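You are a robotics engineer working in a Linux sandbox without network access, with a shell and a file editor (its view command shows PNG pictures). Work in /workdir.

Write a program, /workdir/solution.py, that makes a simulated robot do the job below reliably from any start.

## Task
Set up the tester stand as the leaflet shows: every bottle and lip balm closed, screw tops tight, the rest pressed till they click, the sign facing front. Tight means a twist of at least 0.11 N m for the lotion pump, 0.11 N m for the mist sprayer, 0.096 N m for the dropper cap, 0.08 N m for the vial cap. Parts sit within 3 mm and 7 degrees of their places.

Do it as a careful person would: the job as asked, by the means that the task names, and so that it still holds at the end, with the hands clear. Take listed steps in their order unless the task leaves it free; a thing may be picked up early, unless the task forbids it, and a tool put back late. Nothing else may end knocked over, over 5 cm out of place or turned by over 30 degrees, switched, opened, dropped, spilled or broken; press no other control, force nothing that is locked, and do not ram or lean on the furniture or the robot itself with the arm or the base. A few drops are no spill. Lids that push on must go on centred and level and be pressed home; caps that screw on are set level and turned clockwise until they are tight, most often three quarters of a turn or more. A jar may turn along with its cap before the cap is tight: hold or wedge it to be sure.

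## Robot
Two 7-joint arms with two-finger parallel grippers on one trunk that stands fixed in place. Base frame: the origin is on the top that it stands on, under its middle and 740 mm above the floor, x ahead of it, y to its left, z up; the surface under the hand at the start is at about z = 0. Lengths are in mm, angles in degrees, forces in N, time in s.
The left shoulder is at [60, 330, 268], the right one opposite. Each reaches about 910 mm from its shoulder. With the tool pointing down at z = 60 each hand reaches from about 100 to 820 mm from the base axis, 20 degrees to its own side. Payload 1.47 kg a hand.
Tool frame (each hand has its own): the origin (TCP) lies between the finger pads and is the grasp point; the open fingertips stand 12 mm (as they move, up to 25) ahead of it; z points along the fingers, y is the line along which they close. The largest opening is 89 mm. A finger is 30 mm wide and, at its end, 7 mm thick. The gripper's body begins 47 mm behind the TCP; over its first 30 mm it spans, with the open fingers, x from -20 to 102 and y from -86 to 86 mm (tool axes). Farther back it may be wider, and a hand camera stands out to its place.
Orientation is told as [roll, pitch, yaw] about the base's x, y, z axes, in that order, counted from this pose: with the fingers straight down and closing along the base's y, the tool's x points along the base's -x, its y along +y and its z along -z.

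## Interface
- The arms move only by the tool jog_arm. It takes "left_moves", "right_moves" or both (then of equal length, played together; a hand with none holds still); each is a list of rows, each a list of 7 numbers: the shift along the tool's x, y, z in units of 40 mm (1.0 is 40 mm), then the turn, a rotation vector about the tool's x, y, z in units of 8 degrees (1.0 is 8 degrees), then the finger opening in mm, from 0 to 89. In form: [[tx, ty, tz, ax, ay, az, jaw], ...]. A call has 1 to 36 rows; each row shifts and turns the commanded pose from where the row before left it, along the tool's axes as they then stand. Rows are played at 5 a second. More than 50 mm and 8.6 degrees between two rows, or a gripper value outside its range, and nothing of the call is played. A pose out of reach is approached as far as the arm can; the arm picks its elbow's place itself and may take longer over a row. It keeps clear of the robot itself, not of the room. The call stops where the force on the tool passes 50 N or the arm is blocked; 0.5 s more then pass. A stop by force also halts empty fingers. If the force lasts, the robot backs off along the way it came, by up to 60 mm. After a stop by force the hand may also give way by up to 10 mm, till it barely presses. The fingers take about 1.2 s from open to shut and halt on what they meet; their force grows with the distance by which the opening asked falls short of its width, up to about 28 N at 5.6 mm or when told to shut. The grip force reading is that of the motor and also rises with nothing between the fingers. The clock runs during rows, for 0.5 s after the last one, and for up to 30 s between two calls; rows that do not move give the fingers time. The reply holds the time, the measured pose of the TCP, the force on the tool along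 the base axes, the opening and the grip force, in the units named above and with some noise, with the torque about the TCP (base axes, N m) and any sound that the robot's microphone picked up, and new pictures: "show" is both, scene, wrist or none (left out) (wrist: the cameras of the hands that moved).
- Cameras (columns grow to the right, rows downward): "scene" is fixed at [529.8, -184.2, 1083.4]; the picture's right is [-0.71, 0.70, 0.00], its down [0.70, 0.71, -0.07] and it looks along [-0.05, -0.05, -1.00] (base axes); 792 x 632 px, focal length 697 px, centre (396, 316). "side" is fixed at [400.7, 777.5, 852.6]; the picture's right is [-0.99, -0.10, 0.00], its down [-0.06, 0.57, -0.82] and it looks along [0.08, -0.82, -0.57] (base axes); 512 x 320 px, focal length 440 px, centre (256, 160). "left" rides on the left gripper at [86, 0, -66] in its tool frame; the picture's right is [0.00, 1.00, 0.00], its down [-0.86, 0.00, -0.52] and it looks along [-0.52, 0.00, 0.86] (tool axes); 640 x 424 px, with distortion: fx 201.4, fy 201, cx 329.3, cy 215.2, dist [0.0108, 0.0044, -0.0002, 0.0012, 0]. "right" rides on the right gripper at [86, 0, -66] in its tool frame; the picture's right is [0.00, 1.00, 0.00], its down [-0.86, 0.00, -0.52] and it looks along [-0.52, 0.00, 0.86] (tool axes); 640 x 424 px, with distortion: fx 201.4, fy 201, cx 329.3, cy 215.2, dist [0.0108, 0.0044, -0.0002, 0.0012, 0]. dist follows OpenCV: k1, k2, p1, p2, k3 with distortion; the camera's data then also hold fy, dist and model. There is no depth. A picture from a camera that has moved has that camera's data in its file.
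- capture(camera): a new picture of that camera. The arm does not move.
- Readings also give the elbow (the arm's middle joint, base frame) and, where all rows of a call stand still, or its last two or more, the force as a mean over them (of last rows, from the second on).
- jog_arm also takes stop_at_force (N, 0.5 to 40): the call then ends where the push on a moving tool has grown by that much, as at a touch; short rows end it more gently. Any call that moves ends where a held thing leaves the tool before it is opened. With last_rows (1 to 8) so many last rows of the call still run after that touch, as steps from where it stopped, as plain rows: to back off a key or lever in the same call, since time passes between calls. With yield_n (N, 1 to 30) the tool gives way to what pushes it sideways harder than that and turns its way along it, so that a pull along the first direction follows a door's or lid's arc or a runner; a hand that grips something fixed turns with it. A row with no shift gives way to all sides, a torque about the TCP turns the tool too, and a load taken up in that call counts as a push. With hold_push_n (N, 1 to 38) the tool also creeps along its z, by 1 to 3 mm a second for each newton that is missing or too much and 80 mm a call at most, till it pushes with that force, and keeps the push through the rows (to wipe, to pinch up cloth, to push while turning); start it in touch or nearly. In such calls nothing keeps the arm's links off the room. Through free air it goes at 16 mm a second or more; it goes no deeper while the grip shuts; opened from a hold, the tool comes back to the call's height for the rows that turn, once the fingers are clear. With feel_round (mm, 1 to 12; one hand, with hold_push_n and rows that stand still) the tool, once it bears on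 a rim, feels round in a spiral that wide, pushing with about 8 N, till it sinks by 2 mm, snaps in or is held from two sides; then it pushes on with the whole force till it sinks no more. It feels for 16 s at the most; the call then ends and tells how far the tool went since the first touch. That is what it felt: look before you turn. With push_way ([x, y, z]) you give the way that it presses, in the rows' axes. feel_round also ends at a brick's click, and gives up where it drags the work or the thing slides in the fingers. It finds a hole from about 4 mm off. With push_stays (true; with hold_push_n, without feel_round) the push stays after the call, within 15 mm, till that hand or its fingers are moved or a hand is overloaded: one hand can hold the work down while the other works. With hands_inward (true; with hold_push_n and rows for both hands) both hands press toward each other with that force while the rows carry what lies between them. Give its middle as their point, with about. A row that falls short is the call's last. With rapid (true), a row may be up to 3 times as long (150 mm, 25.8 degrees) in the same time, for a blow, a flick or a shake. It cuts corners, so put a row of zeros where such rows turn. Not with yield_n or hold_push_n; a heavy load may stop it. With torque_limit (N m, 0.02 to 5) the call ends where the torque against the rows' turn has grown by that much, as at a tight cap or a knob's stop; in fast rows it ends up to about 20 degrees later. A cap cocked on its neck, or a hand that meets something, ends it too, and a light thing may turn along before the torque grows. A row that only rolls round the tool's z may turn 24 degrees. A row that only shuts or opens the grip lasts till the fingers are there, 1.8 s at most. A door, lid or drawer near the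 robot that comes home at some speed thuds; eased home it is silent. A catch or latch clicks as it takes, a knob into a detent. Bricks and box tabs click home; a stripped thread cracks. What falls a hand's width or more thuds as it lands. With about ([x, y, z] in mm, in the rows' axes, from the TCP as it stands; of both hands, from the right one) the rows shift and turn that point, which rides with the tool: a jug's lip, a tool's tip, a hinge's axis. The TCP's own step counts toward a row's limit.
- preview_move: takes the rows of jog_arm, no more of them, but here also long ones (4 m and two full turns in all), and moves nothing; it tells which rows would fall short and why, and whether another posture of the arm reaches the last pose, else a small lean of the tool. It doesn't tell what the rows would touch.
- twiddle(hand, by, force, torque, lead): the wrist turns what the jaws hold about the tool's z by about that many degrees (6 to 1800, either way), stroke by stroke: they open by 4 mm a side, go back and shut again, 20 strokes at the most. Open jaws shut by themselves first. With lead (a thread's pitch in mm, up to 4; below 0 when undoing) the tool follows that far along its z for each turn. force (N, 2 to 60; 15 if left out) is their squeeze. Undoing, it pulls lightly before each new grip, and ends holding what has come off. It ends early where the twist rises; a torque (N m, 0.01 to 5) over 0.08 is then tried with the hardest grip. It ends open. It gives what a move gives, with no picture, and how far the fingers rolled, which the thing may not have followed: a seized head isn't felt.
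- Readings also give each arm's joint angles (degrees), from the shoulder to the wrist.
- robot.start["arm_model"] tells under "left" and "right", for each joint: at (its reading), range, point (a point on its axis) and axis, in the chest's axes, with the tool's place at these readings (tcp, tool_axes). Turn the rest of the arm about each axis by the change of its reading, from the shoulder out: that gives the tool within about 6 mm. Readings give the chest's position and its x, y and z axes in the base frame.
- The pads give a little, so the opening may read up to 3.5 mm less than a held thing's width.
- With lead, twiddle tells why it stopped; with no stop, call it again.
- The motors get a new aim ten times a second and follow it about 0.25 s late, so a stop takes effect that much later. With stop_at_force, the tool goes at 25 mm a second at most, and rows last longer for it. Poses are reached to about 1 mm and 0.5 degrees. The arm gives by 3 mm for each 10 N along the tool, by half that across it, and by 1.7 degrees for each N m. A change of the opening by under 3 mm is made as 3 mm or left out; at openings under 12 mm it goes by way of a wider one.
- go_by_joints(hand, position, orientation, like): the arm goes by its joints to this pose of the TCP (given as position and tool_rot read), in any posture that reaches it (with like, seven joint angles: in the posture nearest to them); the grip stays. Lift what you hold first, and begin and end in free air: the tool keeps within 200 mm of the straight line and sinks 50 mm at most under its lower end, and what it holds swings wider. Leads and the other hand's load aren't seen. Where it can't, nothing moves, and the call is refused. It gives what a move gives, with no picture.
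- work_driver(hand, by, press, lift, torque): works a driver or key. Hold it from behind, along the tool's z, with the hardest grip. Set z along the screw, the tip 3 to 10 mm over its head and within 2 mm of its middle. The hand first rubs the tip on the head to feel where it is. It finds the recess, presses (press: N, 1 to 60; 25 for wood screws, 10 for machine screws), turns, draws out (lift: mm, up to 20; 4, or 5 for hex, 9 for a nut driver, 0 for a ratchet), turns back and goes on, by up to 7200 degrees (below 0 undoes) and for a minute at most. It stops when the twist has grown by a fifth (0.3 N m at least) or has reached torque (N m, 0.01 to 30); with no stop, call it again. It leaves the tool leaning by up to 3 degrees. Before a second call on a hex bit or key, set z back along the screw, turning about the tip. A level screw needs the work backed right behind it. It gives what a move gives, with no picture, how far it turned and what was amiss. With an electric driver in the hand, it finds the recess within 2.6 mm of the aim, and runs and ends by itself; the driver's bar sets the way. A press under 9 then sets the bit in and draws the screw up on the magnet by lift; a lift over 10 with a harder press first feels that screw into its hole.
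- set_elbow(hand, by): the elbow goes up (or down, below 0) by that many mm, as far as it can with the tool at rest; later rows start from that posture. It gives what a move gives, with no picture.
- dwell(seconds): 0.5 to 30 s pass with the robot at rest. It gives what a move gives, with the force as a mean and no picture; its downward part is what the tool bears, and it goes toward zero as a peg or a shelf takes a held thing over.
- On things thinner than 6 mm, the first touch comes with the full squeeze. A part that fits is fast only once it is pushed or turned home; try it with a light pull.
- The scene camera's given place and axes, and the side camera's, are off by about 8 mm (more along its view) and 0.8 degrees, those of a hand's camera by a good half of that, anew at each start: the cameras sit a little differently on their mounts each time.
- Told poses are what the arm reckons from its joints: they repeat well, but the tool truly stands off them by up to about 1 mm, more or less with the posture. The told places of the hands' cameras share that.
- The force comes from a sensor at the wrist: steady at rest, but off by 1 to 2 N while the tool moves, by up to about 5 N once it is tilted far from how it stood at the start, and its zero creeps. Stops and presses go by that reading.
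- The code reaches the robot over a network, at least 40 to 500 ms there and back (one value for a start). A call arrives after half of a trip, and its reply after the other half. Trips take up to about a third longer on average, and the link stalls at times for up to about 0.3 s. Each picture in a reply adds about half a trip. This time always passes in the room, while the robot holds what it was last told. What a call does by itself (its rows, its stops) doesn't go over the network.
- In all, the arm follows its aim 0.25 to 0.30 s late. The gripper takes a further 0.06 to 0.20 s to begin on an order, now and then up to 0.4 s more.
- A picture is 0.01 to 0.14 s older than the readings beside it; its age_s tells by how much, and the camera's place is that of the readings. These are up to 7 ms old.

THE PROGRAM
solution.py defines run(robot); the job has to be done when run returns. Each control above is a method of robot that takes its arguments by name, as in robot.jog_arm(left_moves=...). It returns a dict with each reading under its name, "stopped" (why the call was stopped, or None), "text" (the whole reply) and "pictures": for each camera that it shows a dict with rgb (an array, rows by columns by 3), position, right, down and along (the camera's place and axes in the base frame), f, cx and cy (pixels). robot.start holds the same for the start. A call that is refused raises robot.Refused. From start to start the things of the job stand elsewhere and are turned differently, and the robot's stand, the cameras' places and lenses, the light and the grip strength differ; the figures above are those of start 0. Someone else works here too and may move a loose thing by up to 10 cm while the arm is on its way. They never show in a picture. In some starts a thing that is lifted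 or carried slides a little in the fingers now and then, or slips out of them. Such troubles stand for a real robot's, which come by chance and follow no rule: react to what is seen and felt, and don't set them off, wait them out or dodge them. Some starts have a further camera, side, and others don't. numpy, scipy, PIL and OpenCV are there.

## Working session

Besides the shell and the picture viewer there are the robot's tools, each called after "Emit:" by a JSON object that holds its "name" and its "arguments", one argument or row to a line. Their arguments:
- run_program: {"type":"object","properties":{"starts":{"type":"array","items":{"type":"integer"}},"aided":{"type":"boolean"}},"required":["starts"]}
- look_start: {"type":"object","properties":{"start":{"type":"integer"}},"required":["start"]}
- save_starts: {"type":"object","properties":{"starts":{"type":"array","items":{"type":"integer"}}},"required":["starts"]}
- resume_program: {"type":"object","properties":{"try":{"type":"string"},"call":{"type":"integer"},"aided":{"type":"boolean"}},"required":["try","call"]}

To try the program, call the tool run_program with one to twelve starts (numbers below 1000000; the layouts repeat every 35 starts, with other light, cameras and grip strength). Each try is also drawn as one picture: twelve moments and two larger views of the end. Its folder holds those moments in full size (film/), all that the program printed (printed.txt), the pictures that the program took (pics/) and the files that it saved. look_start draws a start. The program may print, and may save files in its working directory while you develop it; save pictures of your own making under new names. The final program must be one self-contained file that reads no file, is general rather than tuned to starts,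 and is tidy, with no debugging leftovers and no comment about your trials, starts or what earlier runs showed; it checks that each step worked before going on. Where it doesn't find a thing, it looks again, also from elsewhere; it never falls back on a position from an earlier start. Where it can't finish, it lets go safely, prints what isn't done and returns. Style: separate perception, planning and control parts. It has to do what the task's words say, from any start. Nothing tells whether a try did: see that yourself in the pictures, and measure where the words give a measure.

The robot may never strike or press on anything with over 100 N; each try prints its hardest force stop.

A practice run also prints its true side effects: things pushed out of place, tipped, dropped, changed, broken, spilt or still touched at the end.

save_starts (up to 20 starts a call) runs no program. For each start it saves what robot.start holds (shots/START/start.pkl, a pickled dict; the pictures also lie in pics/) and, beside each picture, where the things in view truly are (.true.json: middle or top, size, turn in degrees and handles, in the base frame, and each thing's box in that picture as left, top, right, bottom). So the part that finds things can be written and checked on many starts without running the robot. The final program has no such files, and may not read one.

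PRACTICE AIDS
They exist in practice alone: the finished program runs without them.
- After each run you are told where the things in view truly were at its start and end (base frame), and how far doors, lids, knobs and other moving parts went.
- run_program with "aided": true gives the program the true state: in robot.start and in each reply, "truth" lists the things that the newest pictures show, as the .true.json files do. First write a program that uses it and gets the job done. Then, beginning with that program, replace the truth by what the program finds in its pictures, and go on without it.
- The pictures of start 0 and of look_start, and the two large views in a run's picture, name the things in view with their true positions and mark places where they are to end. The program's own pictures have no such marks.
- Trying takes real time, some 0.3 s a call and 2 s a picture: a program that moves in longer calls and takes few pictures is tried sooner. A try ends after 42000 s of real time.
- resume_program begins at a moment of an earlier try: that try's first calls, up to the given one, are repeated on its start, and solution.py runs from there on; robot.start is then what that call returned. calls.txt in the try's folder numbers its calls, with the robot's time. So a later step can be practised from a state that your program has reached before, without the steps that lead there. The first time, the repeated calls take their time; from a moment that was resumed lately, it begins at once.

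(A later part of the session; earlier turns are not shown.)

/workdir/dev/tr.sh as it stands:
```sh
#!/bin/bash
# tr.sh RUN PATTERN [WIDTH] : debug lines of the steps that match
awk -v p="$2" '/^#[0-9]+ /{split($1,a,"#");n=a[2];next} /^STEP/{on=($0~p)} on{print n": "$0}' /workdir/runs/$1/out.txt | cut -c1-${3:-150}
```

```bash
cd /workdir/dev/src; cat f_control.py g_scout.py
```

```text
from e_planning import *
# ======================================================================================================================
# CONTROL: one hand
# ======================================================================================================================


class Hand:
    """Commands for one arm and its gripper, their latest readings, and what the fingers hold."""

    ROW_SHIFT, ROW_TURN, MOST_ROWS = 40.0, 8.0, 36
    GIVE = np.array([0.25, 0.25, 0.62])          # mm by which the arm gives for each newton
    SPLAY = 0.35                                 # mm that a pushing tool strays outward for each mm that it gives

    def __init__(self, robot, side):
        self.robot, self.side, self.arm = robot, side, Arm(side)
        self.reading = {**robot.start, "stopped": None}
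        self.jaw = min(self.width, WIDEST)
        self.lens = np.zeros(len(LENS_SPREAD))
        self.held, self.hold = None, None        # a part's kind, and its pose in the tool frame
        self.downward = None                     # the way down in the tool frame when that pose was last measured
        self.strain = np.zeros(3)                # how far the commanded pose has been pushed past the true one
        self.rise_to = None                      # the height of free air, while the hand is down among things
        self.clicks = 0

    def read(self, name):
        return np.array(self.reading[f"{self.side}_{name}"], float)

    @property
    def pose(self):
        axes = Rotation.from_euler("xyz", self.read("tool_rot"), degrees=True).as_matrix() @ tool_axes(180.0, 0.0)
        return make_pose(axes, self.read("position"))

    @property
    def height(self):
        return self.read("position")[2]

    @property
    def joints(self):
        return self.read("joint angles")

    @property
    def force(self):
        return self.read("contact_force")

    @property
    def width(self):
        return float(self.read("grip_width"))

    @property
    def opening(self):
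        return round(self.width)

    @property
    def stopped(self):
        return self.reading["stopped"]

    @property
    def load(self):
        return carry(self.hold, self.held.skin(8)) if self.held else NO_LOAD

    def grips(self, kind):
        return -3.6 < self.width - kind.width < 1.5 and "left the tool" not in (self.stopped or "")

    def play(self, poses, jaw=None, rest=0, **options):
        """Jogs through the poses, one row each, and then rests for some rows."""
        self.jaw = self.jaw if jaw is None else float(np.clip(jaw, 0, WIDEST))
        rows, last = [], self.pose
        for pose in poses:
            step = np.linalg.inv(last) @ pose
            swing = Rotation.from_matrix(step[:3, :3]).as_rotvec(degrees=True)
            rows.append([*(step[:3, 3] / self.ROW_SHIFT).tolist(), *(swing / self.ROW_TURN).tolist(), self.jaw])
            last = pose
        rows += [[0.0] * 6 + [self.jaw]] * rest
        self.reading = self.robot.jog_arm(**{f"{self.side}_moves": rows}, **options)
        heard = self.reading["text"].partition("heard:")[2].partition("\n")[0]
        self.clicks += "snap" in heard or "click" in heard
        if self.stopped:
            self.strain = np.zeros(3)

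    def move(self, pose, jaw=None, pace=30.0, rest=0, **options):
        """Goes straight to a pose, at most pace mm a row."""
        distance, angle = apart(self.pose, pose)
        count = min(int(max(distance / pace, angle / self.ROW_TURN)) + 1, self.MOST_ROWS - rest)
        self.play(between(self.pose, pose, count), jaw, rest, **options)

    def glide(self, pose, **options):
        """Goes straight to a pose through what should be free air."""
        self.move(pose, **options)
        if self.stopped or apart(self.pose, pose)[0] > 4:
            raise Trouble(f"the {self.side} hand did not get where it was sent ({self.stopped or 'it fell short'})")

    def feel_down(self, pose, pace=0.7, force=3.0):
        """Creeps straight down to a pose till it touches something. Returns by how much it stayed above the pose."""
        drop = self.height - pose[2, 3]
        count = int(np.clip(drop / pace, 1, self.MOST_ROWS))
        self.play(shifted(pose, UP * np.linspace(drop, 0, count + 1)[1:, None]), stop_at_force=force)
        return self.height - pose[2, 3]

    def feel_round(self, radius):
        """Slides what it holds about on the rim that it bears on, till that sinks in or is held from two sides."""
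        self.play([], rest=3, hold_push_n=7.0, feel_round=radius, push_way=(-UP @ self.pose[:3, :3]).tolist())

    def roll(self, by, lead=0.0, pace=8.0, **options):
        """Turns the tool about its own axis, following a thread with that lead. Returns how far it turned."""
        start, angles = self.pose, steps(0, by, max(pace, abs(by) / self.MOST_ROWS + 0.01))[1:]
        self.play(start @ upright(UP * lead * angles[:, None] / 360, angles), **options)
        return by / 2 + wrap(azimuth(start[:3, :3].T @ self.pose[:3, 0]) - by / 2)

    def bear_down(self, force, tare):
        """Corrects the push, so that it is straight down and of that force; tare is the force read with no push."""
        shift = (self.force - tare - UP * force) * self.GIVE
        shift += self.SPLAY * shift[2] * unit((self.pose[:3, 3] - self.arm.shoulder) * [1, 1, 0])
        self.strain = self.strain + shift
        self.move(shifted(self.pose, shift), pace=3.0, rest=3)

    def ease_off(self):
        if self.strain.any():
            strain, self.strain = self.strain, np.zeros(3)
            self.move(shifted(self.pose, -strain), pace=10.0, rest=1)

    def set_jaw(self, opening):
        if abs(opening - self.jaw) >= 3:
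            self.play([], opening, rest=1)

    def rise(self):
        """Goes straight up into free air."""
        self.ease_off()
        if self.rise_to is not None and self.rise_to > self.height + 2:
            self.move(shifted(self.pose, UP * (self.rise_to - self.height)))
        self.rise_to = None

    def swing(self, joints, span=50.0):
        """Swings the joints evenly to a posture; in shorter legs, if the robot refuses one. Tells if it got there."""
        for posture in legs(self.arm, self.joints, joints, span):
            pose = self.arm.tool(posture)
            angles = roll_pitch_yaw(pose[:3, :3] @ tool_axes(180.0, 0.0).T)
            try:
                self.reading = self.robot.go_by_joints(hand=self.side, position=pose[:3, 3].tolist(),
                                                       orientation=angles.tolist(), like=posture.tolist())
            except self.robot.Refused:
                if span > 20:
                    return self.swing(joints, span / 1.8)
                self.arm.refused.append(posture)
                return False
            if self.stopped:
                raise Trouble(f"the {self.side} arm was stopped on its way ({self.stopped})")
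        return True


# ======================================================================================================================
# CONTROL: both arms in free air
# ======================================================================================================================


class Rig:
    """The two hands and the world that they move in. One hand works while the other is parked."""

    PARKING = {"left": ((560, -380, 250), (600, -300, 300)), "right": ((-40, 130, 300), (-120, 100, 320))}

    def __init__(self, robot):
        self.robot, self.world = robot, None
        self.hands = self.left, self.right = Hand(robot, "left"), Hand(robot, "right")
        self.parked = set()

    def other(self, hand):
        return self.left if hand is self.right else self.right

    def room(self, hand, without=(), extra=(), **more):
        other = self.other(hand)
        return Room(self.world, [*self.world.others(*without), *extra], other.arm.balls(other.joints), **more)

    def as_view(self, camera, picture):
        """A picture that was taken just now, with the parts of the robot that hide things in it."""
        screens = Screens()
        for hand in self.hands:
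            screens += arm_screens(hand.arm, hand.joints, with_hand=hand.side != camera)
            if hand.held:
                screens += part_screens(hand.held, hand.pose @ hand.hold, -1.0)
        for hand in self.hands:
            if hand.side == camera:
                return View(picture, hand.lens, screens + hand_screens(hand.pose, hand.width), hand.pose, hand.width)
        return View(picture, np.zeros(len(LENS_SPREAD)), screens)

    def view(self, camera):
        return self.as_view(camera, self.robot.capture(camera=camera)["pictures"][camera])

    def travel(self, hand, joints, room=None):
        """Swings an arm to a posture, around all that is in the way."""
        hand.rise()
        self.parked.discard(hand.side)
        room = room or self.room(hand)
        rise = way_up(hand.arm, room, hand.joints, hand.opening, hand.load)
        if rise:
            hand.move(shifted(hand.pose, UP * rise))
        for _ in range(3):
            way = route(hand.arm, room, hand.joints, joints, hand.opening, hand.load)
            if way is None:
                break
            if all(map(hand.swing, way)):
                return
        raise Trouble(f"the {hand.side} arm finds no free way")

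    def approach(self, hand, stroke):
        """Brings a hand to the top of a stroke."""
        if not hand.held:
            hand.rise()
            hand.set_jaw(stroke.opening)
        self.travel(hand, stroke.joints)
        hand.rise_to = stroke.high[2, 3]

    def park(self, hand):
        if hand.side not in self.parked:
            hand.rise()
            room = self.room(hand)
            joints = plan_rest(hand.arm, room, hand.joints, carry(self.world.stand, self.PARKING[hand.side]))
            if joints is None:
                raise Trouble(f"there is no room to park the {hand.side} arm")
            self.travel(hand, joints, room)
            self.parked.add(hand.side)
from f_control import *
# ======================================================================================================================
# CONTROL: looking for things
# ======================================================================================================================


class Scout:
    """Moves the hands' cameras about to keep the world up to date."""

    ROUNDS = ({"left": ((210, -50), (330, -60), (350, 110)),
               "right": ((-320, -20), (-170, -20), (-20, -40), (120, 0), (240, 60))},
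              {"left": ((420, 10), (290, 150), (270, -130)),
               "right": ((-390, 90), (-250, -130), (-230, 110), (-60, -140), (90, -140), (170, 130))})
    OVER_PARTS, OVER_LEAFLET, LOOKING_JAW = 120.0, 280.0, 56.0

    def __init__(self, rig):
        self.rig, self.looks = rig, dict.fromkeys(KINDS, 0)

    @property
    def world(self):
        return self.rig.world

    def look_at(self, hand, points, sights, distance, room, screens=Screens()):
        """Views of the points from about these directions; those that cannot be had are left out."""
        views = []
        hand.rise()
        hand.set_jaw(max(hand.jaw, self.LOOKING_JAW))
        for sight in sights:
            joints = plan_view(hand.arm, room, hand.joints, hand.opening, points, sight, distance, screens)
            try:
                if joints is not None:
                    self.rig.travel(hand, joints, room)
                    views.append(self.rig.view(hand.side))
            except Trouble as trouble:
                print(f"A view is left out: {trouble}.")
        return views

    def look_down(self, hand, spots):
        """Views from well above spots on the bench."""
        room = self.rig.room(hand, blanket=self.OVER_LEAFLET if self.world.leaflet is None else self.OVER_PARTS)
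        return [view for spot in spots for view in self.look_at(hand, spot[None], [-UP], 250.0, room)]

    def look_round(self, spots):
        """Views of the whole bench."""
        views = []
        for hand in self.rig.hands:
            if hand is self.rig.right or self.world.parts:
                self.rig.park(self.rig.other(hand))
            views += self.look_down(hand, carry(self.world.stand, [(x, y, MAT_TOP) for x, y in spots[hand.side]]))
        return views

    def first_glance(self):
        """Finds the stand roughly in the first pictures, or else in new ones from higher up."""
        rig = self.rig
        views = [rig.as_view(camera, picture) for camera, picture in rig.robot.start["pictures"].items()]
        for _ in range(3):
            stand = spot_stand(views)
            if stand is not None:
                return World(stand, find_leaflet(views, stand))
            for hand in rig.hands:
                hand.glide(shifted(hand.pose, UP * 50))
            views = [rig.view(camera) for camera in ("scene", "left", "right")]
        raise Trouble("the stand is not to be seen")

    def survey(self):
        """Finds the stand, the leaflet and the parts, and calibrates the hands' cameras on the stand's edges."""
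        rig, views = self.rig, []
        world, lenses = self.first_glance(), [hand.lens for hand in rig.hands]
        rig.world = world
        for spots in self.ROUNDS:
            views += self.look_round(spots)
            world.stand, share = fit_stand_afresh(views, world.stand, world_screens(world), lenses)
            print("CALIBRATE", f"{share:.2f}", world.stand[:3, 3], *[lens.round(2).tolist() for lens in lenses])  # DEBUG
            leaflet = find_leaflet(views, world.stand)
            world.leaflet = world.leaflet if leaflet is None else leaflet
            self.find(views, [name for name in KINDS if name not in world.parts])
            print("SURVEY", world.missing, {n: carry(np.linalg.inv(world.stand), world.middle(n)).round().tolist() + [round(azimuth(p[:3, 2])) * int(is_lying(p)), round(angle_between(p[:3, 2], UP))] for n, p in world.parts.items()})  # DEBUG
            if share > 0.5 and leaflet is not None and not world.missing:
                break
        if share < 0.4 or world.leaflet is None:
            raise Trouble("the stand and the leaflet cannot be measured")
        room = rig.room(rig.right, blanket=self.OVER_PARTS if world.missing else Room.NOTHING)
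        for across, heading, elevation in ((60, 150, -50), (60, 60, -70), (-60, 10, -50), (-40, -90, -60)):
            point = carry(world.stand, [(across, 0, HIGH_TOP)])
            views += self.look_at(rig.right, point, [world.stand[:3, :3] @ direction(heading, elevation)], 150.0, room)
        world.stand, share = fit_stand(views, world.stand, world_screens(world), (3, 3, 0.3, 0.5), (3, 2, 1.5, 1.5), lenses)
        print("CALIBRATE", f"{share:.2f}", world.stand[:3, 3], *[lens.round(2).tolist() for lens in lenses])  # DEBUG

    def find(self, views, wanted, centre=None, radius=np.inf):
        """Updates the world from the views, searching them afresh for the wanted parts."""
        world = self.world
        if not views:
            return
        if "sign" in wanted:
            known = [world.parts["sign"]] if "sign" in world.parts else []
            poses = (sign_pose(views, world, pose) for pose in [*known, find_sign(views, world.stand)] if pose is not None)
            pose = next((pose for pose in poses if pose is not None), None)
            world.missing = world.missing - {"sign"} if pose is not None else world.missing | {"sign"}
            world.parts.update({} if pose is None else {"sign": pose})
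        take_stock(views, world, [name for name in wanted if name != "sign"], centre, radius)

    def look_closely(self, hand, name):
        """Views of a loose part from two sides, of a lying one towards its ends; of a small grey one from a third side.

        Each time that a part is looked at anew, the sides are turned on a little.
        """
        world, kind = self.world, KINDS[name]
        pose, middle = world.parts[name], world.middle(name)
        across = pose[:3, 2] if is_lying(pose) else np.cross(UP, middle - hand.arm.shoulder)
        first = azimuth(pose[:3, 1] if kind.length else across) + (0, 25, -25)[self.looks[name] % 3]
        sides = (0, 90, 180) if kind.height < 35 and kind.paints[0][1] in GREYS else (0, 180)
        self.looks[name] += 1
        distance = 150.0 if kind.height < 35 or is_lying(pose) else 200.0
        return self.look_at(hand, carry(pose, kind.skin(12)), direction(first + np.array(sides), -55.0), distance,
                            self.rig.room(hand), world_screens(world, name))

    def search(self, names):
        """Looks for missing parts: first around where they were, then all over the bench."""
        world, hand = self.world, self.rig.right
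        for name in names:
            if name in world.missing and name in world.parts:
                centre = world.middle(name) * [1, 1, 0]
                self.rig.park(self.rig.left)
                self.find(self.look_down(hand, centre + ring(70, MAT_TOP, 3)), [name], centre, 160)
        for spots in self.ROUNDS:
            if world.missing & set(names):
                self.find(self.look_round(spots), list(world.missing))

    def locate(self, hand, name):
        """Makes sure where a loose part is and how it lies."""
        for _ in range(3):
            self.search([name])
            if name in self.world.missing:
                break
            self.rig.park(self.rig.other(hand))
            before = self.world.middle(name)
            self.find(self.look_closely(hand, name), [name], before, 60)
            print("LOCATE", name, self.world.missing, carry(np.linalg.inv(self.world.stand), self.world.middle(name)), self.world.middle(name) - before, f"h{azimuth(self.world.parts[name][:3, 2]):.0f} t{angle_between(self.world.parts[name][:3, 2], UP):.0f}")  # DEBUG
            if name not in self.world.missing and np.linalg.norm(self.world.middle(name) - before) < 30:
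                return
        raise Trouble(f"the {name} is not to be found")
```

```bash
cd /workdir/dev/src; sed -n 78,265p e_planning.py
```

```text
        return np.maximum(*layers)

    def kept(self, points, maps, coarse=1):
        """For each set of points, how many of the margins all of them keep."""
        cells, heights = self.cells(points, coarse), points[..., 2]
        count, doubtful = np.full(len(points), len(maps)), np.arange(len(points))
        for layer in maps[::-1]:
            doubtful = doubtful[(heights[doubtful] < layer[cells[doubtful]]).any(1)]
            count[doubtful] -= 1
        return count

    def top_near(self, point):
        """The height of the highest thing within a hand's width of a point."""
        return self.arm_maps[0][self.cells(point, self.COARSE)] - self.ARM_MARGINS[0]

    def hand_cost(self, poses, opening):
        """How tight the hand stands at each of these poses; infinite where it would touch."""
        fingers, body = hand_points(opening)
        poses = poses.astype(np.float32)
        cost = self.FINGER_COST[self.kept(carry(poses, fingers), self.maps)]
        free = np.flatnonzero(np.isfinite(cost))
        points = carry(poses[free], body)
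        cost[free] += self.BODY_COST[self.kept(points, self.maps)]
        cost[free[points[..., 2].min(1, initial=np.inf) < self.world.stand[2, 3] + MAT_TOP + 7]] = np.inf
        return cost

    def arm_cost(self, arm, joints):
        """How awkward each posture is; infinite where the arm would touch the room, itself or the other arm."""
        balls, slack = arm.balls(joints).astype(np.float32), arm.slack(joints)
        elbow, wrist, hand = arm.ELBOW_BALL, arm.WRIST_BALL, arm.HAND_BALL
        cost = self.ARM_COST[self.kept(balls[:, 1:hand], self.arm_maps, self.COARSE)]
        cost += 0.25 * beyond(slack, 15, np.inf) + 0.15 * beyond(joints[:, 3], 50, 150)
        cost += 0.05 * beyond(joints[:, 4], -90, 90) + 0.08 * beyond(joints[:, 5], 5, 110)
        cost += 0.01 * beyond(balls[:, wrist, 2] - balls[:, elbow, 2], -np.inf, 0)
        cost += 0.02 * beyond(balls[:, elbow, 2], 420, np.inf)
        sine, cosine = np.sin(np.radians(joints)), np.cos(np.radians(joints))
        cost += 10 * beyond(np.hypot(sine[:, [1, 5]], cosine[:, [2, 4]]), 0.5, np.inf).sum(1)     # near a singular posture
        own = np.minimum(nearest(balls[:, hand:], balls[:, :wrist]), nearest(balls[:, wrist:], balls[:, :elbow]))
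        folded = (joints[:, 3] < 32) | (joints[:, 3] > 165) | (joints[:, 5] > 128) | (own < 132)
        cost[(slack < 4) | folded | (nearest(balls, self.others[None]) < 145)] = np.inf
        for posture in arm.refused:
            cost[np.abs(joints - posture).max(1) < 8] = np.inf
        return cost

    def clears(self, poses, load):
        """For each pose, whether a load (points in the tool frame) stays above everything."""
        return self.kept(carry(poses.astype(np.float32), load), self.maps) > 1

    def roomy(self, poses, opening, load):
        """For each pose, whether the hand and its load (points in the tool frame) are well clear of everything."""
        points = carry(poses.astype(np.float32), np.vstack([*hand_points(opening), load]))
        floor = np.maximum(self.maps[-1][self.cells(points)], self.world.stand[2, 3] + MAT_TOP + 12)
        return (points[..., 2] > floor).all(1)

    def passable(self, arm, joints, opening, load, ends):
        """Whether arm, hand and load are well clear in all these postures; near the two ends, just clear will do."""
        if not np.isfinite(self.arm_cost(arm, joints)).all():
            return False
        poses = arm.tool(joints)
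        tight = poses[~self.roomy(poses, opening, load)]
        near = np.linalg.norm(tight[:, None, :3, 3] - ends, axis=2).min(1) < 50
        return near.all() and np.isfinite(self.hand_cost(tight, opening)).all() and self.clears(tight, load).all()


# ======================================================================================================================
# PLANNING: ways through free air
# ======================================================================================================================

NO_LOAD = np.zeros((0, 3))


def swing_samples(arm, start, end, spacing):
    """Postures along a swing of the joints, so many that the hand moves by about spacing mm between two."""
    marks = arm.balls(np.linspace(start, end, 13))[:, arm.WRIST_BALL:]
    return np.linspace(start, end, int(12 * np.linalg.norm(np.diff(marks, axis=0), axis=2).max() / spacing) + 2)


def legs(arm, start, end, span):
    """Splits a swing of the joints into legs of about span degrees, short enough for the robot to take as they are.

    The legs end, if they can, where the arm is not near a singular posture, since the robot may refuse to go there.
    """
    path = np.linspace(start, end, 61)
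    stride = int(60 * span / max(np.max(np.abs(end - start) * [1, 1, 1, 1, 1, 1, 0.55]), span))
    regular = (np.abs(path[:, 1]) > 6) & (np.abs(path[:, 5]) > 12)
    stops = [0]
    while stops[-1] + stride < 60:
        ahead = stops[-1] + stride + np.array(sorted(range(-stride // 2, stride // 2), key=abs))
        stops.append(next((i for i in ahead if stops[-1] < i < 60 and regular[i]), ahead[0]))
    return [*path[stops[1:]], end]


def route(arm, room, start, end, opening, load=NO_LOAD):
    """Postures to swing through, from start to end, or None where no way is found."""
    ends = arm.tool(np.array([start, end]))[:, :3, 3]

    def passable(joints):
        return room.passable(arm, joints, opening, load, ends)

    cramped = not passable(start[None])

    def free(a, b):
        samples = swing_samples(arm, a, b, 12)
        samples = samples[min(4 if cramped and a is start else 1, len(samples) - 1):]
        return passable(samples[::-7]) and passable(samples)

    if free(start, end):
        return [end]
    rng = np.random.default_rng(0)
    from_start, to_end = [], []
    for spread in np.linspace(8, 60, 300):
        via = start + rng.uniform(0, 1) * (end - start) + rng.normal(0, spread, 7)
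        if not passable(via[None]):
            continue
        first, last = free(start, via), free(via, end)
        if first and last:
            return [via, end]
        pairs = [(via, b) for b in to_end[-4:]] if first else [(a, via) for a in from_start[-4:]] if last else []
        for a, b in pairs:
            if free(a, b):
                return [a, b, end]
        (from_start if first else to_end if last else []).append(via)
    return None


def way_up(arm, room, start, opening, load):
    """How far the tool should go straight up to be well clear of everything, as far as the arm can follow."""
    pose, rise = arm.tool(start), 0.0
    while rise < 300 and not room.roomy(shifted(pose, UP * rise)[None], opening, load)[0]:
        track, kept = arm.follow(start[None], shifted(pose, UP * (rise + 15))[None])
        start = track[0, -1]
        if not kept[0] or arm.slack(start) < 2:
            break
        rise += 15
    return rise


@dataclass
class Stroke:
    """A working pose, and the pose straight above from which the hand comes down to it."""

    low: np.ndarray
    high: np.ndarray
    joints: np.ndarray                           # the posture at the high pose
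    opening: float
    cost: float


def travel_cost(joints, start):
    change = np.abs(joints - start)
    return 0.012 * change[..., :4].max(-1) + 0.006 * change[..., 4:].max(-1)


def stroke_to(arm, room, low, opening, start, load=NO_LOAD, turn_by=0.0):
    """The best way down to a pose, or None. With turn_by, the tool must also be able to turn that far there."""
    joints = arm.postures(low)
    cost = room.arm_cost(arm, joints) + travel_cost(joints, start) if len(joints) else np.zeros(0)
    best = np.argsort(cost)[:14]
    joints = joints[best[np.isfinite(cost[best])]]
    if not len(joints):
        return None
    points = carry(low, np.vstack([hand_points(opening)[0], load]))
    rises = max(room.top_near(low[:3, 3]) + 22 - points[:, 2].min(), 50) + np.arange(0, 61, 20)
    rise = rises[room.roomy(shifted(low, UP * rises[:, None]), opening, load).argmax()]
    high = shifted(low, UP * rise)
    track, kept = arm.follow(joints, between(low, high, int(rise / 30) + 1))
    tried = np.concatenate([joints[:, None], track], 1)
    if turn_by:
        more, also = arm.follow(joints, low @ upright(np.zeros(3), steps(0, turn_by, 10)[1:]))
        tried, kept = np.concatenate([tried, more], 1), kept & also
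    cost = room.arm_cost(arm, tried.reshape(-1, 7)).reshape(len(joints), -1).max(1) + travel_cost(track[:, -1], start)
    cost[~kept] = np.inf
    best = cost.argmin()
    return Stroke(low, high, track[best, -1], opening, cost[best]) if np.isfinite(cost[best]) else None


def plan_view(arm, room, start, opening, points, sight, distance, screens):
    """The best posture from which the hand's camera sees the points, from about that direction and distance."""
    heading, tilt, far = (a.ravel() for a in np.meshgrid(np.arange(0.0, 360, 15), CAMERA_TILT + np.arange(-36, 50, 12),
                                                         distance * np.array([1, 1.12, 1.3, 1.5, 1.8, 2.2])))
    axes = tool_axes(heading, tilt)
    sights = axes @ turn(1, -CAMERA_TILT)[:, 2]
    eyes = points.mean(0) - far[:, None] * sights
    poses = make_pose(axes, eyes - axes @ CAMERA_PLACE)
    costs = 0.08 * angle_between(sights, sight) + 0.035 * (far - distance)
    clear = np.flatnonzero(room.roomy(poses, opening, NO_LOAD))
    best, limit = None, np.inf
    for i in clear[np.argsort(costs[clear])]:
```

```bash
cd /workdir/dev/src; sed -n 235,359p d3_search.py; cat d4_judge.py
```

```text
class Search:
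    """Looks for parts in several views of one region, the surest first; what one part explains, no other may claim."""

    CELL = 2.5

    def __init__(self, views, world, known, centre=None, radius=np.inf):
        self.world, self.evidence = world, [Evidence(view, world) for view in views]
        for name, pose in known:
            self.explain(KINDS[name], pose)
        x0, x1, y0, y1 = BENCH
        if centre is not None:
            x, y, _ = carry(np.linalg.inv(world.stand), centre)
            x0, x1, y0, y1 = x - radius, x + radius, y - radius, y + radius
        grid = sheet(x0, x1, y0, y1, 0, self.CELL)
        self.grid = carry(world.stand, grid).reshape(len(np.unique(grid[:, 1])), -1, 3).astype(np.float32)
        self.grid[..., 2] = world.ground(self.grid)

    def explain(self, kind, pose):
        for evidence in self.evidence:
            evidence.explain(kind, pose)

    def support(self, kind, middles, axes, in_view=False):
        middles, axes = (a.reshape(-1, 3) for a in np.broadcast_arrays(middles, axes))
        return sum(evidence.support(kind, middles, axes, in_view) for evidence in self.evidence)

    def sighting(self, kind, middle, axis):
        return Sighting(kind, middle, axis, *[self.support(kind, middle, axis, in_view)[0] for in_view in (False, True)])

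    def blots(self, paint, height, size, round_top=False):
        """The few spots on the ground above which, at that height, a patch of paint of about that size shows best."""
        points = self.grid + np.float32(UP * height)

        face = outline = 0
        for evidence in self.evidence:
            pixels, weight = evidence.view.project(points), np.float32(evidence.weight(points))
            face += weight * evidence.look_up(LAYERS.index(paint), pixels)
            if round_top:
                outline += weight * np.max([evidence.look_up(EDGE + k, pixels) for k in range(SLANTS)], 0)
        total = cv2.GaussianBlur(face, (0, 0), size / 4 / self.CELL)
        if round_top:
            hoop = bell(np.hypot(*np.indices((19, 19)) - 9) * self.CELL, size / 2, 1.0)
            outline = cv2.filter2D(outline, -1, hoop / hoop.sum())
            total = np.minimum(0.5 * total, np.maximum(outline, 0)) + outline
        peaks = np.flatnonzero((total == cv2.dilate(total, np.ones((9, 9)))) & (total != 0))
        return self.grid.reshape(-1, 3)[peaks[np.argsort(-total.ravel()[peaks])[:8]]].astype(float)

    def guesses(self, kind):
        """Rough (middle, axis) pairs, for all the ways in which the part can rest."""
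        radius, tries = max(r for _, r in kind.profile), []
        headings = direction(np.arange(0.0, 360, 12))
        for (low, _), (high, paint) in zip([(0, ""), *kind.paints], kind.paints):
            size = 2 * np.interp(steps(low + 0.2, high, 2), *np.transpose(kind.profile)).max()
            if high - low > 10 and size > 9:
                slides = (kind.middle - steps(low + size / 3, max(high - size / 3, low + size / 3), 4))[:, None, None]
                tries += [(spot + UP * radius + slides * headings, headings) for spot in self.blots(paint, radius, size)]
        paint = next(name for level, name in kind.paints if level >= kind.middle)
        ends = [(kind.middle, UP)] * kind.stands + [(kind.height - kind.middle, -UP)] * (paint in GREYS[1:])
        for height, axis in ends:
            showing, span = kind.height * (1 + axis[2] * kind.clear) / 2, max(4, kind.height / 6)
            tries += [(spot + sheet(-span, span, -span, span, height, max(span / 4, 2)), axis)
                      for spot in self.blots(paint, showing, kind.width, kind.clear)]
        if kind.profile[0][1] < 5.5:
            tries += [(carry(self.world.stand, (x, y, MAT_TOP + 3 + kind.middle)), UP) for x, y, *_ in POSTS[:4]]
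        found = []
        for middles, axes in tries:
            middles, axes = (a.reshape(-1, 3) for a in np.broadcast_arrays(middles, axes))
            score = self.support(kind, middles, axes)
            found.append((score.max(), middles[score.argmax()], axes[score.argmax()]))
        return [guess[1:] for guess in sorted(found, key=lambda guess: -guess[0])[:7] if guess[0] > 0]

    def climb(self, kind, middle, axis):
        """Improves a guess by small steps. A lying part may also be raised or pitched a little, at a price."""
        lying = abs(axis[2]) < 0.95
        x = np.r_[middle, azimuth(axis), 90 - angle_between(axis, UP)]
        level = np.r_[self.world.ground(middle) + max(r for _, r in kind.profile), 0] if lying else x[[2, 4]]
        moves = np.diag([1, 1, 0.7, 140 / kind.height, 100 / kind.height])[[0, 1, 2, 3, 4] if lying else [0, 1]]
        moves = np.vstack([0 * moves[:1], moves, -moves])
        for size in (3.0, 1.5, 0.75):
            for _ in range(6):
                tried = x + size * moves
                score = self.support(kind, tried[:, :3], direction(tried[:, 3], tried[:, 4]))
                best = np.argmax(score - np.abs(score) * (np.abs(tried[:, [2, 4]] - level) @ [0.008, 0.002]))
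                x = tried[best]
                if best == 0:
                    break
        return self.sighting(kind, x[:3], direction(x[3], x[4]))

    def sightings(self, kind):
        guesses = self.guesses(kind)
        if kind.name in self.world.parts:
            guesses.append((self.world.middle(kind.name), self.world.parts[kind.name][:3, 2]))
        found = [self.climb(kind, *guess) for guess in guesses]
        lying = [s for s in found if abs(s.axis[2]) < 0.95 and kind.height < 70]
        return found + [self.climb(kind, s.middle + s.axis * (kind.height - 2 * kind.middle), -s.axis) for s in lying]

    def find(self, names):
        """The sightings of as many of these parts as can be seen."""
        found = {}
        while len(found) < len(names):
            hopefuls = [s for name in names if name not in found for s in self.sightings(KINDS[name])
                        if s.plausible and not self.world.under_leaflet(s.middle)]
            sure = []
            for hopeful in share_out(hopefuls):
                now = self.sighting(hopeful.kind, hopeful.middle, hopeful.axis)
                if now.plausible and now.score > 0.75 * hopeful.score:
                    sure.append(now)
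                    self.explain(now.kind, now.pose)
            if not sure:
                break
            found.update({s.kind.name: s for s in sure})
        return found


def share_out(sightings):
    """At most one sighting for each part and each spot, chosen so that they score most together; the best first."""
    spots, names, table = [], sorted({s.kind.name for s in sightings}), {}
    for s in sorted(sightings, key=lambda s: -s.worth):
        spot = next((i for i, first in enumerate(spots) if first.overlaps(s)), len(spots))
        spots += [s] * (spot == len(spots))
        table.setdefault((names.index(s.kind.name), spot), s)
    worth = np.zeros((len(names), len(spots)))
    for place, s in table.items():
        worth[place] = s.worth
    chosen = [table[place] for place in zip(*linear_sum_assignment(worth, maximize=True)) if place in table]
    return sorted(chosen, key=lambda s: -s.worth)
from d3_search import *
# ======================================================================================================================
# PERCEPTION: keeping track of the parts
# ======================================================================================================================

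# How far a pose may be off, along and about the part's own axes; the x of a lying part is upright.
STANDING_SPREAD = np.array([3, 3, 0.4, 0.4, 0.4, 0.1])
LYING_SPREAD = np.array([0.4, 3, 3, 6, 0.8, 0.1])
PROPPED_SPREAD = np.array([2, 3, 3, 6, 6, 0.1])
SIGN_SPREAD = np.array([3, 3, 0.4, 1.5, 0.3, 2])
SEATED_SPREAD = np.array([1.5, 1.5, 0.4, 0.7, 0.7, 0.1])
TAKEN_STANDING_SPREAD = np.array([0.7, 1.0, 0.6, 1.2, 0.5, 0.3])
TAKEN_LYING_SPREAD = np.array([1.0, 1.0, 0.7, 1.2, 1.5, 0.3])
CARRIED_SPREAD = np.array([0.3, 0.6, 1.0, 0.6, 0.4, 0.3])
SLIPPED_SPREAD = np.array([0.5, 0.7, 0.7, 0.7, 1.2, 0.3])
HOLLOW = 0.3                                     # the hollowness that tells an open end from a closed one


def is_lying(pose):
    return abs(pose[2, 2]) < 0.95


def spread_of(kind, pose):
    return SIGN_SPREAD if kind.length else LYING_SPREAD if is_lying(pose) else STANDING_SPREAD


def flipped(kind, pose):
    """The pose of a part that fills the same space the other way round."""
    return along(carry(pose, UP * kind.height), -pose[:3, 2])


def hollowness(views, kind, pose, screens):
    """How much darker a cap's foot looks inside its mouth than around it; None if no view shows that end."""
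    pose = fit_part(views, kind, pose, screens, SLIPPED_SPREAD, reaches=(2.0, 1.3)).pose
    bore, found = kind.mouth[1], []
    rim, inside = (carry(pose, ring(radius, 0, 24)) for radius in ((bore + kind.width / 2) / 2 - 0.1, bore - 1.8))
    for view in views:
        seen = view.sees(rim, screens) & view.sees(inside, screens)
        if angle_between(view.eye - pose[:3, 3], -pose[:3, 2]) < 70 and seen.sum() > 10:
            tones = view.tones().mean(2)
            on_rim, within, side, core = (sample(tones, view.project(points)) for points in (
                rim[seen], inside[seen], carry(pose, kind.skin(3)), carry(pose, ring(bore / 2, 0, 12))))
            found.append(max(np.median(on_rim - within), np.percentile(side, 70) - np.median(core) - 0.4))
    return np.mean(found) if found else None


def wrong_way_round(views, kind, pose, screens):
    """Whether the views show that a cap has its mouth at the end that is taken for its top."""
    foot, top = (hollowness(views, kind, each, screens) for each in (pose, flipped(kind, pose)))
    return (HOLLOW if top is None else top) > (HOLLOW if foot is None else foot)


def fit_lying(views, world, kind, pose, screens):
    """Fits a lying part: on one of its flanks, unless the edges say clearly that it is propped up by something."""
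    middle, heading = carry(pose, UP * kind.middle), azimuth(pose[:3, 2])
    short, fits = kind.height < 35, []
    slides = [(0, 0, z, 0, 0, 0) for z in ((0, -2, 2) if short else (0, -3, 3, -6, 6))]
    for slant, height in kind.flanks:
        if short or abs(slant - angle_between(pose[:3, 2], UP)) < 25:
            axis = direction(heading, 90 - slant)
            flat = along(np.r_[middle[:2], world.ground(middle) + height] - axis * kind.middle, axis)
            fits.append(best_fit(views, kind, flat, screens, LYING_SPREAD, slides))
    pitches = [(0, 0, 0, 0, angle, 0) for angle in ((0, -20, 20) if short else (0,))]
    propped = best_fit(views, kind, pose, screens, PROPPED_SPREAD, pitches)
    return max(*fits, replace(propped, share=propped.share - 0.12), key=lambda fit: fit.share) if fits else propped


def exact_pose(views, world, sighting):
    """A sighted part's pose from its edges, with the question settled which end is which."""
    kind, pose = sighting.kind, sighting.pose
    screens = world_screens(world, kind.name)
    lying = is_lying(pose)
    fit = fit_lying(views, world, kind, pose, screens) if lying else fit_part(views, kind, pose, screens, STANDING_SPREAD)
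    if kind.clear or kind.is_cap:
        known = world.parts.get(kind.name, pose)
        pose = flipped(kind, fit.pose) if known[:3, 2] @ fit.pose[:3, 2] < -0.5 else fit.pose
        return flipped(kind, pose) if kind.is_cap and wrong_way_round(views, kind, pose, screens) else pose
    if lying and kind.height < 35:
        fit = max(fit, fit_lying(views, world, kind, flipped(kind, pose), screens), key=lambda each: each.share)
    return fit.pose


def take_stock(views, world, wanted=(), centre=None, radius=np.inf):
    """Brings the poses of the loose parts up to date, and searches afresh for the wanted ones and the missing ones."""
    loose = [name for name in KINDS if name not in world.seated and name != "sign"]
    search = Search(views, world, world.others(*loose), centre, radius)
    found, unsure = {}, [name for name in loose if name in world.parts and name not in wanted]
    for _ in range(2):
        for name in unsure:
            sighting = search.climb(KINDS[name], world.middle(name), world.parts[name][:3, 2])
            if sighting.plausible:
                found[name] = sighting
                search.explain(sighting.kind, sighting.pose)
        unsure = [name for name in unsure if name not in found]
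    for name in unsure:
        there = search.sighting(KINDS[name], world.middle(name), world.parts[name][:3, 2])
        if there.area > 2 * sprite(there.kind, False)[2].min() and there.score < 0:
            world.missing.add(name)
    moved_away = {name: sighting for name, sighting in found.items() if sighting.score > 1.5 * sighting.area
                  and np.linalg.norm(sighting.middle - world.middle(name)) > 5}
    fresh = search.find([name for name in loose if name in (*wanted, *world.missing) and name not in found])
    fresh = {name: s for name, s in fresh.items() if name in wanted or s.score > 1.5 * s.area}
    world.missing = (world.missing | set(wanted)) - {*found, *fresh}
    world.parts.update({name: sighting.pose for name, sighting in fresh.items() if name not in world.parts})
    for name, sighting in {**moved_away, **fresh}.items():
        world.parts[name] = exact_pose(views, world, sighting)


def sign_pose(views, world, pose):
    """The sign's pose from its edges, or None if it is not about where it was thought to be."""
    fit = best_fit(views, KINDS["sign"], pose, world_screens(world, "sign"), SIGN_SPREAD,
                   [(0, y, 0, 0, 0, 0) for y in (0, -2.5, 2.5)])
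    return fit.pose if fit.share > 0.4 else None


def between_jaws(kind, local):
    """How a part, given in the tool frame, lies once the jaws have centred it."""
    middle, axis = carry(local, UP * kind.middle) * [1, 0, 1], unit(local[:3, 2] * [1, 0, 1])
    across = np.array([0, np.sign(local[1, 1]) if kind.length else 1.0, 0])
    return make_pose(np.c_[np.cross(across, axis), across, axis], middle - axis * kind.middle)


def likely_slips(view, kind, hold, ways):
    """Poses to which a held part may have slid, along one of the ways, and swung; those that explain the view first."""
    points, tangents = part_outline(kind, hold, view.eye, 2.0)
    slides = (np.array(ways)[:, None] * steps(0, 12, 0.8)[:, None]).reshape(-1, 3)
    poses, scores = [], []
    for swing in steps(-12, 12, 2.0):
        poses.append(shifted(nudged(kind, hold, np.array([0, 0, 0, 0, swing, 0])), slides))
        support = edge_support(view, carry(poses[-1], points), tangents @ poses[-1][0, :3, :3].T)
        scores.append(support - 0.004 * np.linalg.norm(slides, axis=1) - 0.004 * abs(swing))
    chosen = []
    for pose in np.vstack(poses)[np.argsort(-np.concatenate(scores))[:100]]:
        if all(parting(kind, pose, other) > 2 for other in chosen):
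            chosen.append(pose)
    return chosen[:5]


def parting(kind, a, b):
    """How far apart two poses put a part's ends."""
    ends = np.array([np.zeros(3), UP * kind.height])
    return np.linalg.norm(carry(a, ends) - carry(b, ends), axis=1).max()


def fit_hold(views, kind, hold, spread, ways):
    """Fits a held part's pose to views in the tool frame. If it is clearly not as thought, it has slid along a way."""
    fit = fit_part(views, kind, hold, Screens(), spread)
    if fit.near > 0.85:
        return fit

    def merit(each):
        return each.near * min(each.count / max(fit.count, 1), 1) - 0.005 * parting(kind, each.pose, fit.pose)

    rival = max((fit_part(views, kind, pose, Screens(), SLIPPED_SPREAD)
                 for pose in likely_slips(views[-1], kind, hold, ways)), key=merit)
    global LAST; LAST = fit, rival, merit(rival)  # DEBUG
    return rival if merit(rival) > fit.near + 0.16 else fit


def top_is_closed(views, kind, pose):
    """How much more an upright clear cover's top catches the light than its foot, as its closed end does."""
    gains = []
    for view in views:
        green, discs = view.tones()[..., 1], []
        for level in (kind.height, 0.0):
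            points = carry(pose, np.vstack([ring(share * kind.width / 2, level, 16) for share in (0.3, 0.55, 0.75)]))
            discs.append(sample(green, view.project(points[view.sees(points)])))
        if min(map(len, discs)) > 12:
            gains.append(np.median(discs[0]) - np.median(discs[1]))
    return np.mean(gains) if gains else 0.0


def fit_seated(views, world, name):
    """Fits the pose of a part in the stand, together with what it sits on."""
    names, raised = [name], 0.0 if name in world.closed else KINDS[name].travel
    while KINDS[names[-1]].on:
        names.append(KINDS[names[-1]].on)
    fit = fit_part(views, stack(name, raised), world.parts[name], world_screens(world, *names), SEATED_SPREAD)
    return replace(fit, pose=make_pose(world.stand[:3, :3], fit.pose[:3, 3]) if KINDS[name].length == 0 else fit.pose)
```

```bash
cd /workdir/dev; cat rl.py; cat dryjob.py; cat top.py; ./tr.sh 031_start2 "slim cover" 170 | head -40
```

```text
"""Development only: views of a full run, with the log."""
from harness import *
from i_job import *
from mont import mont
from ds import draw,arms
def toolof(r,h='right'): return make_pose(Rotation.from_euler("xyz",r[h+'_tool_rot'],degrees=True).as_matrix()@tool_axes(180.,0.),r[h+'_position'])
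class Run:
    def __init__(s,run,keep=None):
        import glob
        s.dir=sorted(glob.glob(f'/workdir/runs/{run}*'))[0];s.lens={c:np.zeros(10) for c in('left','right','scene','side')};s.P={}
        fh=open(s.dir+'/pics.pkl','rb');files=sorted(glob.glob(s.dir+'/pics/*.png'),key=lambda x:int(x.split('/')[-1].split('_')[0]));by={};s.states={}
        for x in files: by.setdefault(x.split('_')[-1][:-4],[]).append(x)
        while True:
            try: e=pickle.load(fh)
            except EOFError: break
            if e[0]=='pic' and by.get(e[2]):
                _,n,c,p,r=e;p.update(n=n,name=c,reading=r,file=by[c].pop(0))
                if n: s.P[n]=p
            if e[0]=='state': s.states[e[1]]=e[2]
        s.log=open(s.dir+'/out.txt').read().split('\n');s.ns=sorted(s.P)
    def view(s,n):
        p=dict(s.P[n]);p['rgb']=cv2.imread(p['file'])[:,:,::-1].copy();r=p['reading'];sc=Screens();name=p['name']
        for h,a in arms.items():
            sc+=arm_screens(a,np.array(r[h+'_joint angles']),h!=name)
            if h==name: sc+=hand_screens(toolof(r,h),r[h+'_grip_width'])
        v=View(p,s.lens[name],sc,toolof(r,name) if name in arms else None,r[name+'_grip_width'] if name in arms else 0);v.n=n;v.name=name;v.reading=r
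        if name in arms: v.tool=toolof(r,name);v.width=r[name+'_grip_width']
        return v
    def before(s,word,count=1):
        """[(log line, picture numbers just before it)]"""
        out=[];pics=[]
        for l in s.log:
            m=re.match(r'#(\d+) pic',l)
            if m: pics.append(int(m.group(1)))
            elif l.startswith(word): out.append((l,pics[-count:]))
        return out
    def state(s,n):
        st=s.states[max(k for k in s.states if k<=n)];w=World(**pickle.loads(pickle.dumps(st['world'])))
        for h in arms: s.lens[h][:]=st['hands'][h]['lens']
        return w,st['hands']
def seen_outline(v,k,pose,sp=1.5):
    p,_=part_outline(k,pose,v.eye,sp);return carry(pose,p)
def show(ims,cols,scale=1): mont(ims,cols,'/workdir/pics/m.png',scale)
"""Development only: python dryjob.py seed layouts... plans whole jobs on made-up headings."""
from harness import *
from i_job import *
from dry import Fake
import collections
NAMES={'header sign':'sign','wide clear cover':'wide cover','slim clear cover':'slim cover'}
def layout(i,seed):
    rng=np.random.default_rng(1000*seed+i);T=json.load(open(f'/workdir/shots/{i}/pics/000_scene.true.json'))['things']
    for c in('left','right','side'):
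        f=f'/workdir/shots/{i}/pics/000_{c}.true.json'
        if os.path.exists(f): T+=[t for t in json.load(open(f))['things'] if all(np.linalg.norm(np.array(t['centre'])-u['centre'])>8 for u in T)]
    st=upright([480.4,-296.9,0] if i in(1,14,25,31) else [515.5,-332,0],135);w=World(st,st@upright([30,231,0],-2.5));tubes=[f'{c} tube' for c in COLOURS];rng.shuffle(tubes)
    w.parts['sign']=st@upright([0,119.5,8]);inv=np.linalg.inv(st)
    def clear(n,pose,gap):
        sk=carry(pose,KINDS[n].skin(5));loc=carry(inv,sk)
        if (outside(loc,(-130,130,-75,75))<gap).any() or any((np.hypot(loc[:,0]-x,loc[:,1]-y)<r+gap).any() for x,y,r,*_ in POSTS): return False
        return all(nearest(sk[:,:2],carry(p,KINDS[m].skin(5))[:,:2])>gap for m,p in w.parts.items())
    later=[]
    for t in T:
        n=NAMES.get(t['name'],t['name']);n=tubes.pop() if n=='lip balm tube' and tubes else n
        if n not in KINDS or n=='sign': continue
        k=KINDS[n];c=np.array(t['centre'],float)
        if t['tilt']<10: w.parts[n]=upright([c[0],c[1],c[2]-k.height/2])
        elif t['tilt']>170: w.parts[n]=along(c+UP*k.height/2,-UP)
        else: later.append((n,c,t['tilt']))
    for n,c,tilt in later:
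        for j in range(60):
            a=direction(rng.uniform(0,360),90-tilt);pose=along(c-a*KINDS[n].height/2,a)
            if clear(n,pose,8-j/6): break
        w.parts[n]=pose
    for n in KINDS:
        while n not in w.parts:
            k=KINDS[n];u=np.array([rng.uniform(164,400) if k.on else rng.uniform(-340,100),rng.uniform(-160,175 if k.on else 100),0]);p=carry(st,u);p[2]=w.ground(p)
            a=direction(rng.uniform(0,360));pose=upright(p) if k.stands and n not in('vial cap','slim cover') else along(p+UP*k.width/2-a*k.middle,a)
            if abs(outside(u,MAT))>12 and clear(n,pose,10): w.parts[n]=pose
    return w
class DrySkills(Skills):
    def sight(s,*a): pass
    def measure_seated(s,*a): pass
    def measure_hold(s,*a): pass
    def in_hand(s,*a): pass
    def check_grip(s,*a): pass
    def check_way_up(s,*a): pass
    def measure_stand(s,*a): pass
    def insert(s,hand,low): hand.move(low)
    def lay_down(s,hand,stroke,pose):
        n=hand.held.name;Skills.lay_down(s,hand,stroke,pose);s.world.parts[n]=pose
    def screw(s,hand,name):
        st,arc=plan_turning(hand.arm,s.rig.room(hand,handled=name),KINDS[name],s.world.parts[name],hand.joints);s.come_over(hand,name,st);hand.rise();s.mark_closed(name);print('ARC',name,arc,round(st.cost,1))
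    def press(s,hand,name):
        st=plan_pressing(hand.arm,s.rig.room(hand,[name]),KINDS[name],s.world.parts[name],hand.joints);s.come_over(hand,name,st);hand.rise();s.mark_closed(name)
def dryjob(w,only=None):
    robot=Fake({'left':np.array([51.1,-4.4,4.1,99.1,.4,85.3,-124.9]),'right':np.array([-72.5,-22.3,44.2,121.2,15.8,75.7,145.5])})
    Hand.grips=lambda s,k:(s.robot.w.__setitem__(s.side,k.width),s.reading.__setitem__(s.side+'_grip_width',k.width),True)[2]
    job=Job(robot);job.rig.world=w;job.skills=DrySkills(job.rig);job.rig.view=lambda c:None;job.scout.find=lambda *a:None;job.TRIES=2
    job.rig.park(job.rig.left)
    for n in KINDS:
        if only and n not in only and n not in w.closed:
            if list(KINDS).index(n)<max(map(list(KINDS).index,only)): w.parts[n]=w.home(n);w.seated.add(n);w.closed.add(n)
            continue
        job.do_step(n)
    return job
if __name__=='__main__':
    import io,contextlib
    for i in sys.argv[2:]:
        w=layout(int(i),int(sys.argv[1]));t=time.process_time();buf=io.StringIO();p0=dict(w.parts)
        with contextlib.redirect_stdout(buf): job=dryjob(w)
        L=buf.getvalue().split('\n');open(f'/tmp/dry{i}.txt','w').write(buf.getvalue())
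        plans=collections.Counter(re.match(r'PLAN (\D+) ',l).group(1) for l in L if l.startswith('PLAN'))
        dear=[re.match(r'PLAN (\D+ [\d.]+)',l).group(1) for l in L if l.startswith('PLAN') and float(re.match(r'PLAN \D+ ([\d.]+)',l).group(1))>20]
        print(i,f'{time.process_time()-t:.0f}s','undone',[n for n in KINDS if n not in w.closed],'staged',[n for n,c in plans.items() if c>1],'dear',dear,dict(collections.Counter(l[:70 if l[0]!="!" else 3] for l in L if l.startswith(('Trouble','!!!','A view','Putting')))),[l for l in L if l.startswith('ARC') and ' 180 ' not in l],flush=True)
from rl import *
def top(w,box=(130,480,-200,230),S=1.7,mark=()):
    x0,x1,y0,y1=box;im=np.full((int((y1-y0)*S),int((x1-x0)*S),3),(150,190,220),np.uint8);inv=np.linalg.inv(w.stand)
    P=lambda p:np.int32(np.c_[(np.atleast_2d(p)[:,0]-x0)*S,(y1-np.atleast_2d(p)[:,1])*S])
    R=lambda r:P(np.array([(r[0],r[2]),(r[1],r[2]),(r[1],r[3]),(r[0],r[3])]))
    cv2.fillPoly(im,[R(MAT)],(200,200,200));cv2.fillPoly(im,[R((-130,130,-75,75))],(90,130,180))
    for x,y,r,_,h in POSTS: cv2.circle(im,tuple(P(np.array([x,y]))[0]),int(r*S),(60,60,60),-1)
    cv2.circle(im,tuple(P(carry(inv,SHOULDER*[1,-1,0]))[0]),int(66*S),(255,255,255),-1)
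    cv2.polylines(im,[P(carry(inv@w.leaflet,np.array([(-210,0,0),(210,0,0),(210,150,0),(-210,150,0.)])))],True,(0,0,0),1)
    for n,p in w.parts.items():
        for q in P(carry(inv@p,KINDS[n].skin(1.0))): cv2.circle(im,tuple(q),0,(0,0,255) if n in mark else (120,60,0),1)
        cv2.putText(im,n[:2]+n.split()[-1][:3],tuple(P(carry(inv,w.middle(n)))[0]+[10,0]),0,0.4,(0,0,0),1)
    return im
def real(run):
    R=Run(run);i=next(i for i,l in enumerate(R.log) if l.startswith('STEP'));n=next(int(re.match(r'#(\d+)',l)[1]) for l in R.log[i:] if l.startswith('#'))
    return R.state(n+1)[0]
if __name__=='__main__':
    for s in(0,1,2,3,4,5,8,13): pickle.dump(dict(vars(real(f'031_start{s}'))),open(f'worlds/{s}.pkl','wb'))
    ims=[]
    for s,name in((0,'lotion pump'),(0,'dropper cap'),(2,'slim cover'),(3,'roller insert'),(5,'dropper cap'),(1,'purple cap')):
        R=Run(f'031_start{s}');n=R.before('LOCATE '+name)[1][1][-1];w,_=R.state(n+1);pickle.dump(dict(vars(w)),open(f'worlds/hard{s}_{name[:4]}.pkl','wb'));ims.append(top(w,(130,440,-200,230),1.6,mark=[name]))
        print(s,name,carry(np.linalg.inv(w.stand),w.middle(name)),angle_between(w.parts[name][:3,2],UP))
    show(ims,3)
537: STEP slim cover
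552: LOCATE slim cover set() [122.1  10.8  21.5] [52.2 30.4 -0. ] h-100 t180
559: LOCATE slim cover set() [121.8  10.6  21.5] [ 0.3 -0.1  0. ] h-108 t180
561: Trouble: no way is found to bring the slim cover to its place.
561: STEP slim cover
568: LOCATE slim cover set() [126.2  16.6  21.5] [-7.4 -1.1 -0. ] h167 t0
570: Trouble: no way is found to bring the slim cover to its place.
570: STEP slim cover
577: LOCATE slim cover set() [124.4   0.8  21.5] [12.5  9.9  0. ] h115 t180
578: Trouble: no way is found to bring the slim cover to its place.
578: STEP slim cover
585: LOCATE slim cover set() [123.4 -61.4  21.5] [44.6 43.5  0. ] h-102 t0
592: LOCATE slim cover set() [122.9 -12.2  21.5] [-34.3 -35.3   0. ] h-26 t0
598: LOCATE slim cover set() [122.8 -68.5  21.5] [39.8 39.8 -0. ] h169 t180
598: Trouble: the slim cover is not to be found.
598: STEP slim cover
605: LOCATE slim cover set() [123.4 -65.5  21.7] [-2.6 -1.7  0.1] h96 t180
607: Trouble: no way is found to bring the slim cover to its place.
```

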